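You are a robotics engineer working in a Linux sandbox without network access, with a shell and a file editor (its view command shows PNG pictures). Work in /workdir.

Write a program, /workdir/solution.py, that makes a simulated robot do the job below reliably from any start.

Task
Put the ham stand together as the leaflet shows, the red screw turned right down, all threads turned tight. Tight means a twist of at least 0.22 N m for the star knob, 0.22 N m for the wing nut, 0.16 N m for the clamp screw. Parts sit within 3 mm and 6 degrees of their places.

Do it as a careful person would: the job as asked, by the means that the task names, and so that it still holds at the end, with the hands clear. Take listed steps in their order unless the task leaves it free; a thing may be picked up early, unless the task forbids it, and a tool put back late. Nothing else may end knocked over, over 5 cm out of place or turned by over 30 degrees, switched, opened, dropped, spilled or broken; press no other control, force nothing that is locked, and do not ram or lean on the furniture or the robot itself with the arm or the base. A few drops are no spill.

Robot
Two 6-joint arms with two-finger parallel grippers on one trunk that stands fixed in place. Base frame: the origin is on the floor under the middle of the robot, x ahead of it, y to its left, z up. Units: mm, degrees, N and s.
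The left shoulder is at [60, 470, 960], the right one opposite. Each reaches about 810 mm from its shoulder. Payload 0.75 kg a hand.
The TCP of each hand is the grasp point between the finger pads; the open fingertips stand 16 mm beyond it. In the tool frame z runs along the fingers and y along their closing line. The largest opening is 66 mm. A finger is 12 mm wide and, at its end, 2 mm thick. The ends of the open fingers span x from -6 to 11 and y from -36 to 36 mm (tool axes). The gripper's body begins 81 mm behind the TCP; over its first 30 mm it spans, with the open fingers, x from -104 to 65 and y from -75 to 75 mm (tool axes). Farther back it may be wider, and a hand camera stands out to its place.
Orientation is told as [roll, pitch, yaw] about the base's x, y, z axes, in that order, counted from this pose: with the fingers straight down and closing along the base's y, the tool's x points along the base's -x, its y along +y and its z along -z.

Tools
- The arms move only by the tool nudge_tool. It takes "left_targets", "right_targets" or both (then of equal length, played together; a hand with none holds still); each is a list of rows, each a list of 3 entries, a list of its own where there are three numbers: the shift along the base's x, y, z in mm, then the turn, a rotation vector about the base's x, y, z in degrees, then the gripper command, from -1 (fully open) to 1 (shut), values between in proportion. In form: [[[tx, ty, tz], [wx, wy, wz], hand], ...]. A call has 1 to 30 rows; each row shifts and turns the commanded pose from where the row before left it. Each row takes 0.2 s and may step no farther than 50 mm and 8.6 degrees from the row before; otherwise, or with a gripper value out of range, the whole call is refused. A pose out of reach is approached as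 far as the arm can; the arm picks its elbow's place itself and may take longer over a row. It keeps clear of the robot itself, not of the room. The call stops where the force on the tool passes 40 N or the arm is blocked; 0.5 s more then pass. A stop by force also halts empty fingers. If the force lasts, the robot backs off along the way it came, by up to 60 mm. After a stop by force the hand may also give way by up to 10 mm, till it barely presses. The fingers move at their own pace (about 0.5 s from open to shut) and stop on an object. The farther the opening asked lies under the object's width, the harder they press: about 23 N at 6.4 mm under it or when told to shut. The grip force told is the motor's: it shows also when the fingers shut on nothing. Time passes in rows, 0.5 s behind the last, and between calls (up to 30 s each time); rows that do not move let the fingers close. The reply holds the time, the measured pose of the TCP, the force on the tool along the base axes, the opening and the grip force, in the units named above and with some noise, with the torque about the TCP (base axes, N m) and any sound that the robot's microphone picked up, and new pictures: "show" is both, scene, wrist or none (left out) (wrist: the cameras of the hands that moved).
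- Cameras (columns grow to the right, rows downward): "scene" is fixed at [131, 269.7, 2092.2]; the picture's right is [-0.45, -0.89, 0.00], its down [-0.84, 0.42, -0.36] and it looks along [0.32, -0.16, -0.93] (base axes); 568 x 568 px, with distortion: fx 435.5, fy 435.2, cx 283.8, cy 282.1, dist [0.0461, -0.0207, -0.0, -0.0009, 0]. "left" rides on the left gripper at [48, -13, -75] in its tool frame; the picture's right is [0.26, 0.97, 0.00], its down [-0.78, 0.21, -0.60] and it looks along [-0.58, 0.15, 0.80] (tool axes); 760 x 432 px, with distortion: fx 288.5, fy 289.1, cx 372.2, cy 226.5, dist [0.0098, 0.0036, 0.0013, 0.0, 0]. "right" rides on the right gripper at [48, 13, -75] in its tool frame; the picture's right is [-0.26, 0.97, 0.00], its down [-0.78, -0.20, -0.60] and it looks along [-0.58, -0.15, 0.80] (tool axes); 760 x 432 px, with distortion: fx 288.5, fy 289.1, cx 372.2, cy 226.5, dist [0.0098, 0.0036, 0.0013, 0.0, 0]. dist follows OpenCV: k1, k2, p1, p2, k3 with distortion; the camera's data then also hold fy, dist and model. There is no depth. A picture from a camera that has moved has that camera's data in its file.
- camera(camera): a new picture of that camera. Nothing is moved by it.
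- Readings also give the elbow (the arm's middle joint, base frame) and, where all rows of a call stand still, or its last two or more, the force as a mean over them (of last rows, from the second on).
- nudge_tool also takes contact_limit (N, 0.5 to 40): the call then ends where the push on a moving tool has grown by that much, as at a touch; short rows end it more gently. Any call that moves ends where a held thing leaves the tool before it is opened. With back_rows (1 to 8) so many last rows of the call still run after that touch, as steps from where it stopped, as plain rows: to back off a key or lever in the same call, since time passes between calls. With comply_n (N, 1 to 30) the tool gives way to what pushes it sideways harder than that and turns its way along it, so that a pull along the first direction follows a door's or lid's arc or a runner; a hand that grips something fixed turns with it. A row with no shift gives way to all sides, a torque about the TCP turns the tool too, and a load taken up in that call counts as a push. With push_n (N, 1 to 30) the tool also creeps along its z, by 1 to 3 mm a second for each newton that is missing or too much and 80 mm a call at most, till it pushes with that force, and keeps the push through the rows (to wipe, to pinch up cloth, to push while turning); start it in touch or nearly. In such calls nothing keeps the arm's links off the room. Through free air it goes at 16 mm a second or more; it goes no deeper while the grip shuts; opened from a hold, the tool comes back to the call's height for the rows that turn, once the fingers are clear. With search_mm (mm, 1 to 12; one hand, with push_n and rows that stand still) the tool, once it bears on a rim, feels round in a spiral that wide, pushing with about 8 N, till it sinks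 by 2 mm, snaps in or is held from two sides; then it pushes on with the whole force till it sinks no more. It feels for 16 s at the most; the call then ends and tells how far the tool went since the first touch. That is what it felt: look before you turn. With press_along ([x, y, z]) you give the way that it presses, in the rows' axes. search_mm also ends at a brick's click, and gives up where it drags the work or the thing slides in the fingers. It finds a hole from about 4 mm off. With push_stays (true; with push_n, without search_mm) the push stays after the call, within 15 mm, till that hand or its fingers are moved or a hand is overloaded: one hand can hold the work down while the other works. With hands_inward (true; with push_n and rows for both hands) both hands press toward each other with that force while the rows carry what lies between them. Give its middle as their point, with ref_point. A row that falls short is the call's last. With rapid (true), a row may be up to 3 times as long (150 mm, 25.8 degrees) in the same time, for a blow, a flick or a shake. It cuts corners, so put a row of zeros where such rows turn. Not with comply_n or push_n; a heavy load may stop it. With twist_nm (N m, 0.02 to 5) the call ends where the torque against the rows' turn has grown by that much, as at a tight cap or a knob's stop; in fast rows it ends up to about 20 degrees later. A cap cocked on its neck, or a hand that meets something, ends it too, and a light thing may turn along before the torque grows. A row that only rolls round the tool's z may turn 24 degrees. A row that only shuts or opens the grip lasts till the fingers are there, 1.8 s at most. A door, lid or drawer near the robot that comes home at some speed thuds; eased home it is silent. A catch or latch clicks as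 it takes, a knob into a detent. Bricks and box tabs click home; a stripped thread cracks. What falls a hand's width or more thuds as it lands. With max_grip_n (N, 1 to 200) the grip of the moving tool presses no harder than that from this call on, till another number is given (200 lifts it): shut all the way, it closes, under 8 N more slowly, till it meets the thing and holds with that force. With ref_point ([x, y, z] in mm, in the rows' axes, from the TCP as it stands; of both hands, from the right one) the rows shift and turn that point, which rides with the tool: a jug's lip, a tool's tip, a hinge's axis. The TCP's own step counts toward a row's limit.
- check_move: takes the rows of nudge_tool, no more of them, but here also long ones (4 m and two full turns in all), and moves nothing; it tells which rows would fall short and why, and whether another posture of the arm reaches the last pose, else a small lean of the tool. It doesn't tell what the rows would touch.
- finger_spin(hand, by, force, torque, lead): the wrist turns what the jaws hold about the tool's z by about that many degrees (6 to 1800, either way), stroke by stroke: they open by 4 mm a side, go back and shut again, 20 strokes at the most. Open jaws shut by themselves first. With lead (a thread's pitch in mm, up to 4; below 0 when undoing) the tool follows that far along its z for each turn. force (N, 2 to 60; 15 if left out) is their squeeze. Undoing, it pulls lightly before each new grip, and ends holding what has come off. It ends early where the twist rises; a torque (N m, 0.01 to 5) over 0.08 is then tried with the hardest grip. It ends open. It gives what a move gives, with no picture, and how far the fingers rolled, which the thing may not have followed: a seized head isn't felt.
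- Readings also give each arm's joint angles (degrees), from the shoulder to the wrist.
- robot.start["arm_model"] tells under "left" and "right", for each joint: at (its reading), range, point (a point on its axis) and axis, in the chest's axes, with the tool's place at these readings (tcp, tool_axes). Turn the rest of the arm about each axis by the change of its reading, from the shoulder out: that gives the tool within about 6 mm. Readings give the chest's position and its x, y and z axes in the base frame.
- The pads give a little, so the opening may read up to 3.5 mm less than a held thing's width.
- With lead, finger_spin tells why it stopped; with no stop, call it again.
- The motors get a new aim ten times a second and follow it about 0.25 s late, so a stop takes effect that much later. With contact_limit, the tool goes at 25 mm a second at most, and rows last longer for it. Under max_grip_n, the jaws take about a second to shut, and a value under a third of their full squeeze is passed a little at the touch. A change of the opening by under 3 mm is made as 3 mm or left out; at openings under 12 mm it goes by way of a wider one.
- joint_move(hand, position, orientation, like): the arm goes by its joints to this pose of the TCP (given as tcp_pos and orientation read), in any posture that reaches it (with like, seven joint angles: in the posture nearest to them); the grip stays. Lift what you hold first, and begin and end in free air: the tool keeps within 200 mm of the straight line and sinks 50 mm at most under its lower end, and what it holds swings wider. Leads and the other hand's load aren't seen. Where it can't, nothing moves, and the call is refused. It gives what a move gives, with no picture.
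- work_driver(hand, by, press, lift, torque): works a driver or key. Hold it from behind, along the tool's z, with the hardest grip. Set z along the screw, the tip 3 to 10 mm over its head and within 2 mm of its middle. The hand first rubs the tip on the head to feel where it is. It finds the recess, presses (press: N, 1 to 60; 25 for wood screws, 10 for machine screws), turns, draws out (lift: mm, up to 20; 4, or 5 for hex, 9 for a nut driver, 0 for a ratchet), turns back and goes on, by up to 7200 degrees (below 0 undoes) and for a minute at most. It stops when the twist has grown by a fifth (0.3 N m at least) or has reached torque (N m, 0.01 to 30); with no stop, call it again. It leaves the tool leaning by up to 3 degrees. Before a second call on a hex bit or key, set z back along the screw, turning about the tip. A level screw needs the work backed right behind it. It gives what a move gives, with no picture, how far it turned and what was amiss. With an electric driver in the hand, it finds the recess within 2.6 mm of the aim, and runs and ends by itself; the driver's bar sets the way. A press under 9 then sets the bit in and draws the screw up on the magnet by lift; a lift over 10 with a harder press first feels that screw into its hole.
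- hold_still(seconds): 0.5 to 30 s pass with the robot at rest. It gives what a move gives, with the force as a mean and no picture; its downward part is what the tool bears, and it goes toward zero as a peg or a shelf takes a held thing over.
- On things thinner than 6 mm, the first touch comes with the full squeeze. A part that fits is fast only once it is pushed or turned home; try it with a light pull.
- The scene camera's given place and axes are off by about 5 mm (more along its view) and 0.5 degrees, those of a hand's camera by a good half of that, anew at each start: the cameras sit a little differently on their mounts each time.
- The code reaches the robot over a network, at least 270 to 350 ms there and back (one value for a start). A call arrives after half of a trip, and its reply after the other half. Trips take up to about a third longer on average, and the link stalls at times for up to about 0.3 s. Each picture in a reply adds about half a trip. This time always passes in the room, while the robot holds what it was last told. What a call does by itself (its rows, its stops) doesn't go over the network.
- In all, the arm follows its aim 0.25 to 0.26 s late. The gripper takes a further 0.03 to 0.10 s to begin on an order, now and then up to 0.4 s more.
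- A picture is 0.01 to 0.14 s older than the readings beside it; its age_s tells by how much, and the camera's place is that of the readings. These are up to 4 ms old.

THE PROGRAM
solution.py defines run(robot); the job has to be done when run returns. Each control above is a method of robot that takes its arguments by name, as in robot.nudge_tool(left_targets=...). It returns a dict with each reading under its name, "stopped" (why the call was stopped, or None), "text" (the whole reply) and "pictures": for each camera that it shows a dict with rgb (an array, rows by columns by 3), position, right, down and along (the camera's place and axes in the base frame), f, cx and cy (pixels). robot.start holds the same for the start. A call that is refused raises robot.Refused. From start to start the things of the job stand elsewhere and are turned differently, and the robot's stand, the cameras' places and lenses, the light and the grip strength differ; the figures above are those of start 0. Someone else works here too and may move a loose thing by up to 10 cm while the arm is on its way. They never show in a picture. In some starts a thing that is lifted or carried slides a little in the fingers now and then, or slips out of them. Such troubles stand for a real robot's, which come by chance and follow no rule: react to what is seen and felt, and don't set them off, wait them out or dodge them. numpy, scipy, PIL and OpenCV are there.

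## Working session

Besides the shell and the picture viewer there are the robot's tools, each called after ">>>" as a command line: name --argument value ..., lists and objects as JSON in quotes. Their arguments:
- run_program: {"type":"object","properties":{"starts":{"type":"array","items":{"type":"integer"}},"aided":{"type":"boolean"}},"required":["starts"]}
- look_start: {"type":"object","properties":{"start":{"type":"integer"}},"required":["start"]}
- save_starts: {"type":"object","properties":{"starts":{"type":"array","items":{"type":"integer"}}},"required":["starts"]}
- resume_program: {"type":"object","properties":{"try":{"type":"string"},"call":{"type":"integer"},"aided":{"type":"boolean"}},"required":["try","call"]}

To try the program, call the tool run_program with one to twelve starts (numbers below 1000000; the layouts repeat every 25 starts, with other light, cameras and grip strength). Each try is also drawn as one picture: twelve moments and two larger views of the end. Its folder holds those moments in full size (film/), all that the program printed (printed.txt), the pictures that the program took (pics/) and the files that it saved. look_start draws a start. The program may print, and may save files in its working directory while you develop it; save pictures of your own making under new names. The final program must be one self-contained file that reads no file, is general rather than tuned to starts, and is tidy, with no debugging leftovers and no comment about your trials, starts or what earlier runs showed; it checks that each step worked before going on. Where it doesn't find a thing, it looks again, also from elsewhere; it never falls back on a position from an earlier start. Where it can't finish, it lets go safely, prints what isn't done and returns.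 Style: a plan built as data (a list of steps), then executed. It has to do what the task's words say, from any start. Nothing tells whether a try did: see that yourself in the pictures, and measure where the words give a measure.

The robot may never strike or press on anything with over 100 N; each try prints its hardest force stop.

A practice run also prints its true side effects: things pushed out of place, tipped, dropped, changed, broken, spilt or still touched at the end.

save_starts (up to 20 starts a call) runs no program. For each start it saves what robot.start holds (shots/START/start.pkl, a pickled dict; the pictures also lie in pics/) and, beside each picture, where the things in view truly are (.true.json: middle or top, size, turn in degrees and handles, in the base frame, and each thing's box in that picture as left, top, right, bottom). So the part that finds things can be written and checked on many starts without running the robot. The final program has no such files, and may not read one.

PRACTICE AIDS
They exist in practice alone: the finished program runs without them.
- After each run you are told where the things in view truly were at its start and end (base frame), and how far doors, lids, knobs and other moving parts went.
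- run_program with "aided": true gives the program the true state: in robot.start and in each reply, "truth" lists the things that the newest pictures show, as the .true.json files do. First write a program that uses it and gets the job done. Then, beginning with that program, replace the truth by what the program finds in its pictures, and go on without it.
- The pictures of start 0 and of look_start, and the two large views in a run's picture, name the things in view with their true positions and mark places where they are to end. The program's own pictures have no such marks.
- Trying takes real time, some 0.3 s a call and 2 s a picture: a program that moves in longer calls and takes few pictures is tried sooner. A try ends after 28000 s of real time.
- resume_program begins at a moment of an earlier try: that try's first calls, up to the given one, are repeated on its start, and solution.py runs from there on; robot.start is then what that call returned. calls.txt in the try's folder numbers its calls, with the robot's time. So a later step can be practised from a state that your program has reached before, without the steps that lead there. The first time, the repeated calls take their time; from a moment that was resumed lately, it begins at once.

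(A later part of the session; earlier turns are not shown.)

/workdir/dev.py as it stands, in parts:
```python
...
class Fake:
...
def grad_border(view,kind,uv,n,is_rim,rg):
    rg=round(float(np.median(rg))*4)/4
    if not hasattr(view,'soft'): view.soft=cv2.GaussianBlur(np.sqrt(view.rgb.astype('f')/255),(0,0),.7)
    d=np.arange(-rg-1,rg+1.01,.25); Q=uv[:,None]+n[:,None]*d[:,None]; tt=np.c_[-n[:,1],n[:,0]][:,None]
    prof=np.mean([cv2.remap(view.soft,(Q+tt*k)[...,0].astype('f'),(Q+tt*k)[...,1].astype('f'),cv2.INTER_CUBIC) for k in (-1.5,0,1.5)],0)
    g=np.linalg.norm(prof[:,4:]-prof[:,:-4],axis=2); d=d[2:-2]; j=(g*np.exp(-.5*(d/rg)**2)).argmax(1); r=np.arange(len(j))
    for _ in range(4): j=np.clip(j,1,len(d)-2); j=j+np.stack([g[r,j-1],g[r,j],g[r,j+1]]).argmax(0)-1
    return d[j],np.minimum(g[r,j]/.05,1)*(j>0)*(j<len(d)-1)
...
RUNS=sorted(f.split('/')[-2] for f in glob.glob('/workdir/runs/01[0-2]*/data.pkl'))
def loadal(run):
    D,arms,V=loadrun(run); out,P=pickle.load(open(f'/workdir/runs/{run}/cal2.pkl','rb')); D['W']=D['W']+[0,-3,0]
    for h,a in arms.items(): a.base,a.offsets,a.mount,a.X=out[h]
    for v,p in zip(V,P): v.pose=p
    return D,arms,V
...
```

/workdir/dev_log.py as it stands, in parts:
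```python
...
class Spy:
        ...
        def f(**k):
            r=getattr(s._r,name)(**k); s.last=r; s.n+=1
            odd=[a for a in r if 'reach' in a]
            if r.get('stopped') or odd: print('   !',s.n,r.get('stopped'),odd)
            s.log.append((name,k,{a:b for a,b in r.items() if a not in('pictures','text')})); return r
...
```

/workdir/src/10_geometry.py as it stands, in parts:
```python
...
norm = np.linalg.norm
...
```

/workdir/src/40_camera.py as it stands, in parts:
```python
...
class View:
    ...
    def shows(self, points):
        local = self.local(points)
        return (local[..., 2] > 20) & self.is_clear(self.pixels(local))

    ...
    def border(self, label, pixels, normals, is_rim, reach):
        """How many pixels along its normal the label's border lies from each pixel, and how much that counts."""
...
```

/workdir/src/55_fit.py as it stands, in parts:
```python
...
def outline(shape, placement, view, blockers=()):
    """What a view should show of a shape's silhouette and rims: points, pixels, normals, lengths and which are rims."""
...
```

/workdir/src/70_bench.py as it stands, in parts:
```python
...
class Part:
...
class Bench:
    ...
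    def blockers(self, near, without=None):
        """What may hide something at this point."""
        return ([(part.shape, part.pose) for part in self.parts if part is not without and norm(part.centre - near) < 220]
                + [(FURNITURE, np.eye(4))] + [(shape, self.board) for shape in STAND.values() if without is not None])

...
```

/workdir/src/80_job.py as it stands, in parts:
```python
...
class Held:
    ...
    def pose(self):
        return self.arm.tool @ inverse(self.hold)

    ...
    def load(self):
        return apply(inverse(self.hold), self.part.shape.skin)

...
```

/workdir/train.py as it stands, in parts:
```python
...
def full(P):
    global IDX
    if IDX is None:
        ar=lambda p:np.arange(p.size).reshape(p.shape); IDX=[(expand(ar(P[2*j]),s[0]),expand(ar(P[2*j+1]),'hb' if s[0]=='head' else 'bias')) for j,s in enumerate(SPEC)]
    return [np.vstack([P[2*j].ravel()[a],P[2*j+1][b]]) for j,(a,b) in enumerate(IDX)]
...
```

View /workdir/view/a.png

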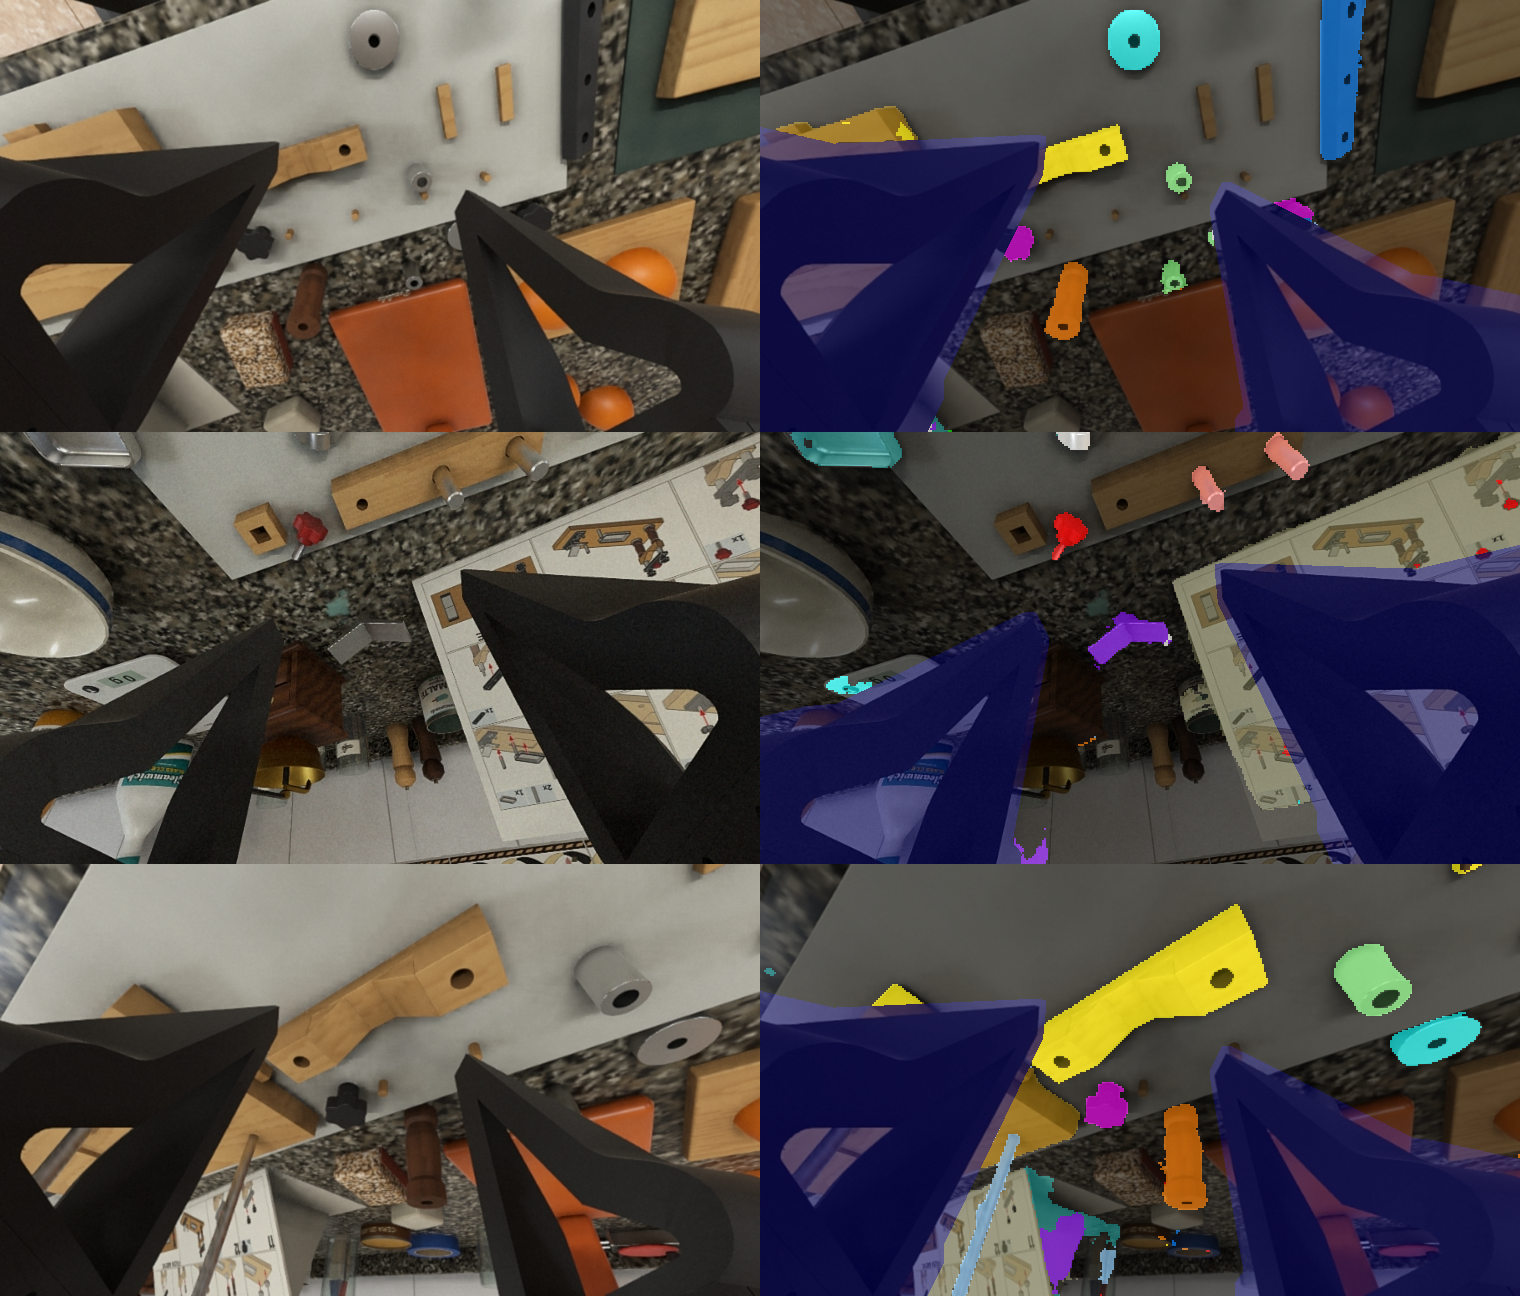

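```bash
cd /workdir; cat > tbord.py <<'E'
from dev import *
from tper import perr
R={}
for run in [r for r in RUNS if r[-2:] in sys.argv[1].split(',')]:
    D,arms,V=loadal(run); P=pickle.load(open(f'runs/{run}/parts1.pkl','rb')); b=Bench(Fake(D['start'])); b.parts=[Part(p['kind'],p['pose']) for p in P]
    for v in V:
        if v.shot['kind']!='close': continue
        for q in b.parts:
            if norm(q.centre-v.pose[:3,3])>210 or not v.shows(q.centre): continue
            pts,px,n,ln,rim=outline(q.shape,q.pose,v,b.blockers(q.centre,q))
            if len(px)<20: continue
            o,t=v.border(q.kind,px,n,rim,np.full(len(px),3.)); g,tg=grad_border(v,q.kind,px,n,rim,2.)
            for r in (0,1):
                m=rim==r
                if m.any(): R.setdefault((q.kind,r),[]).append(np.c_[o,t,g,tg][m])
for k,x in sorted(R.items()):
    x=np.vstack(x); f=x[:,1]==1; s=x[:,3]>.9
    print('%-7s rim%d n%5d found %.2f cnn bias %.2f mad %.2f | grad strong %.2f bias %.2f mad %.2f | diff mad %.2f'%(*k,len(x),f.mean(),np.median(x[f,0]),np.median(abs(x[f,0]-np.median(x[f,0]))),s.mean(),np.median(x[s,2]),np.median(abs(x[s,2]-np.median(x[s,2]))),np.median(abs(x[s&f,0]-x[s&f,2]))))
E
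export OPENBLAS_NUM_THREADS=1; python tbord.py 27,40,31,45
```

```text
bar     rim0 n  564 found 0.93 cnn bias 0.06 mad 0.46 | grad strong 0.79 bias -0.25 mad 0.25 | diff mad 0.51
bar     rim1 n  481 found 1.00 cnn bias -0.25 mad 0.28 | grad strong 0.98 bias -0.50 mad 0.25 | diff mad 0.33
column  rim0 n 1280 found 0.97 cnn bias 0.26 mad 0.41 | grad strong 0.82 bias 0.00 mad 0.25 | diff mad 0.61
column  rim1 n  177 found 1.00 cnn bias -0.22 mad 0.23 | grad strong 1.00 bias -0.50 mad 0.25 | diff mad 0.24
cradle  rim0 n  574 found 0.89 cnn bias 0.64 mad 1.01 | grad strong 0.77 bias 0.00 mad 0.75 | diff mad 0.69
dish    rim0 n  414 found 0.84 cnn bias 0.23 mad 1.01 | grad strong 0.69 bias -0.50 mad 0.50 | diff mad 0.99
foot    rim0 n 1066 found 0.98 cnn bias 0.37 mad 0.36 | grad strong 0.95 bias -0.25 mad 0.25 | diff mad 0.67
foot    rim1 n  843 found 0.97 cnn bias -0.08 mad 0.44 | grad strong 0.94 bias -0.25 mad 0.25 | diff mad 0.43
knob    rim0 n 1448 found 0.89 cnn bias 0.08 mad 0.51 | grad strong 0.87 bias -0.50 mad 0.50 | diff mad 0.65
knob    rim1 n   56 found 1.00 cnn bias 0.78 mad 0.53 | grad strong 1.00 bias -0.25 mad 0.25 | diff mad 0.91
nut     rim0 n 1595 found 0.85 cnn bias 0.31 mad 0.88 | grad strong 0.86 bias 0.00 mad 0.50 | diff mad 0.69
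nut     rim1 n  271 found 0.91 cnn bias -0.20 mad 0.61 | grad strong 0.90 bias -0.25 mad 0.50 | diff mad 0.61
pin     rim0 n 1289 found 0.89 cnn bias 0.26 mad 0.73 | grad strong 0.73 bias 0.00 mad 0.25 | diff mad 0.78
ring    rim0 n 1297 found 0.88 cnn bias 0.39 mad 0.63 | grad strong 0.72 bias -0.25 mad 0.25 | diff mad 0.65
ring    rim1 n  386 found 1.00 cnn bias -0.14 mad 0.39 | grad strong 0.97 bias -0.75 mad 0.25 | diff mad 0.69
screw   rim0 n 1025 found 0.96 cnn bias 0.15 mad 0.60 | grad strong 0.85 bias -0.25 mad 0.25 | diff mad 0.65
sleeve  rim0 n 1261 found 0.88 cnn bias -0.08 mad 1.15 | grad strong 0.64 bias -0.25 mad 0.25 | diff mad 0.78
sleeve  rim1 n  396 found 0.93 cnn bias -0.13 mad 0.35 | grad strong 0.94 bias -0.50 mad 0.25 | diff mad 0.44
yoke    rim0 n  696 found 0.99 cnn bias 0.20 mad 0.32 | grad strong 0.81 bias -0.25 mad 0.25 | diff mad 0.47
yoke    rim1 n  335 found 0.99 cnn bias -0.25 mad 0.35 | grad strong 1.00 bias -0.25 mad 0.25 | diff mad 0.32
```

```bash
cd /workdir && ls -la . src && wc -l src/*.py
```

```text
.:
total 8764
drwxr-xr-x 10 agent agent    4096 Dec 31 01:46 .
drwxr-xr-x 22 root  root     4096 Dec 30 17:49 ..
drwx------  3 agent agent    4096 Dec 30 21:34 .config
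-rw-r--r--  1 agent agent     857 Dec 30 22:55 align.py
-rw-r--r--  1 agent agent    5211 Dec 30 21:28 ba.py
-rw-r--r--  1 agent agent     519 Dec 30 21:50 boards.json
-rw-r--r--  1 agent agent     153 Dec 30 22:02 build.py
-rw-r--r--  1 agent agent     757 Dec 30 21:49 cal0.pkl
-rw-r--r--  1 agent agent    1662 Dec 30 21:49 cal0.py
-rw-r--r--  1 agent agent    4625 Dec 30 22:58 calall.log
-rw-r--r--  1 agent agent     557 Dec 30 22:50 calall.py
-rw-r--r--  1 agent agent  920672 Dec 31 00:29 cloud.npy
drwxr-xr-x  2 agent agent  110592 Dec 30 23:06 data
-rw-r--r--  1 agent agent    4169 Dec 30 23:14 dev.py
-rw-r--r--  1 agent agent    3589 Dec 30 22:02 dev_arm.py
-rw-r--r--  1 agent agent    1269 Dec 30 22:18 dev_log.py
-rw-r--r--  1 agent agent    2143 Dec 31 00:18 diag1.py
-rw-r--r--  1 agent agent    7395 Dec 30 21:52 dims.py
-rw-r--r--  1 agent agent    1688 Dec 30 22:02 e1.py
-rw-r--r--  1 agent agent    1107 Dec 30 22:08 e2.py
-rw-r--r--  1 agent agent    4503 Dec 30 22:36 e3.py
-rw-r--r--  1 agent agent    1309 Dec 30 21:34 exp1.py
-rw-r--r--  1 agent agent     637 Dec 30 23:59 export.py
-rw-r--r--  1 agent agent    3566 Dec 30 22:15 finger.py
-rw-r--r--  1 agent agent    1550 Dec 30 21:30 fitkin.py
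-rw-r--r--  1 agent agent    1733 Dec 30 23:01 lab1.py
-rw-r--r--  1 agent agent     661 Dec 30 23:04 lab2.py
-rw-r--r--  1 agent agent    4028 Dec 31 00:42 label.py
-rw-r--r--  1 agent agent    1489 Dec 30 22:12 lag.py
-rw-r--r--  1 agent agent    3990 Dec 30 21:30 lib0.py
-rw-r--r--  1 agent agent    2402 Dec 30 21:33 meas.py
-rw-r--r--  1 agent agent  431144 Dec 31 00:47 n_tmp.pkl
-rw-r--r--  1 agent agent  431144 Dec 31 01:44 net1.pkl
-rw-r--r--  1 agent agent 6768266 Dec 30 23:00 ortho.pkl
-rw-r--r--  1 agent agent    1378 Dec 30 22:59 ortho.py
drwxr-xr-x  2 agent agent    4096 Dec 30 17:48 pics
drwxr-xr-x 37 agent agent    4096 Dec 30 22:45 runs
drwxr-xr-x 30 agent agent    4096 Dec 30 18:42 shots
-rw-r--r--  1 agent agent   40751 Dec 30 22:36 solution.py
drwxr-xr-x  2 agent agent    4096 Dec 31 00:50 src
drwxr-xr-x  3 agent agent    4096 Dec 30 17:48 start0
-rw-r--r--  1 agent agent     998 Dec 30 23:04 t.py
-rw-r--r--  1 agent agent     231 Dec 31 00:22 t1.py
-rw-r--r--  1 agent agent    1709 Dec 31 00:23 t2.py
-rw-r--r--  1 agent agent      54 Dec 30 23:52 ta.log
-rw-r--r--  1 agent agent     593 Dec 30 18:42 tab.py
-rw-r--r--  1 agent agent     448 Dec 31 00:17 tab2.py
-rw-r--r--  1 agent agent      55 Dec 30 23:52 tb.log
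-rw-r--r--  1 agent agent    1157 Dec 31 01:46 tbord.py
-rw-r--r--  1 agent agent      54 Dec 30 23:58 tc.log
-rw-r--r--  1 agent agent      55 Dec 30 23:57 td.log
-rw-r--r--  1 agent agent    1574 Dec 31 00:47 tper.py
-rw-r--r--  1 agent agent    1985 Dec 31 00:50 tplan.py
-rw-r--r--  1 agent agent   12035 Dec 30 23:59 train.py
-rw-r--r--  1 agent agent     782 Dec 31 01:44 train1.log
-rw-r--r--  1 agent agent     456 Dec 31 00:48 tseg.py
-rw-r--r--  1 agent agent    1018 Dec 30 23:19 tvis.py
drwxr-xr-x  2 agent agent    4096 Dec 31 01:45 view
-rw-r--r--  1 agent agent     478 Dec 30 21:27 vw.py
-rw-r--r--  1 agent agent     652 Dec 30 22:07 vw2.py

src:
total 228
drwxr-xr-x  2 agent agent  4096 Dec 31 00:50 .
drwxr-xr-x 10 agent agent  4096 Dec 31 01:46 ..
-rw-r--r--  1 agent agent   362 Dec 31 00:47 00_head.py
-rw-r--r--  1 agent agent  5827 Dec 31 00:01 10_geometry.py
-rw-r--r--  1 agent agent  6955 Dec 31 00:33 20_shapes.py
-rw-r--r--  1 agent agent 10098 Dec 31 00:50 30_arm.py
-rw-r--r--  1 agent agent  7202 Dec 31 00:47 35_room.py
-rw-r--r--  1 agent agent  2848 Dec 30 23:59 38_net.py
-rw-r--r--  1 agent agent 10617 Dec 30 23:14 40_camera.py
-rw-r--r--  1 agent agent  8691 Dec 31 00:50 55_fit.py
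-rw-r--r--  1 agent agent  3340 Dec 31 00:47 60_routes.py
-rw-r--r--  1 agent agent 14299 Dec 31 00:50 65_grasps.py
-rw-r--r--  1 agent agent  9308 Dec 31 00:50 70_bench.py
-rw-r--r--  1 agent agent 15911 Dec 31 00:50 80_job.py
-rw-r--r--  1 agent agent  2114 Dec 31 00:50 90_plan.py
-rw-r--r--  1 agent agent   397 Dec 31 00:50 95_run.py
-rw-r--r--  1 agent agent 97042 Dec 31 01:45 99_weights.py
    15 src/00_head.py
   168 src/10_geometry.py
   126 src/20_shapes.py
   205 src/30_arm.py
   135 src/35_room.py
    58 src/38_net.py
   201 src/40_camera.py
   148 src/55_fit.py
    61 src/60_routes.py
   264 src/65_grasps.py
   181 src/70_bench.py
   319 src/80_job.py
    39 src/90_plan.py
    15 src/95_run.py
   807 src/99_weights.py
  2742 total
```

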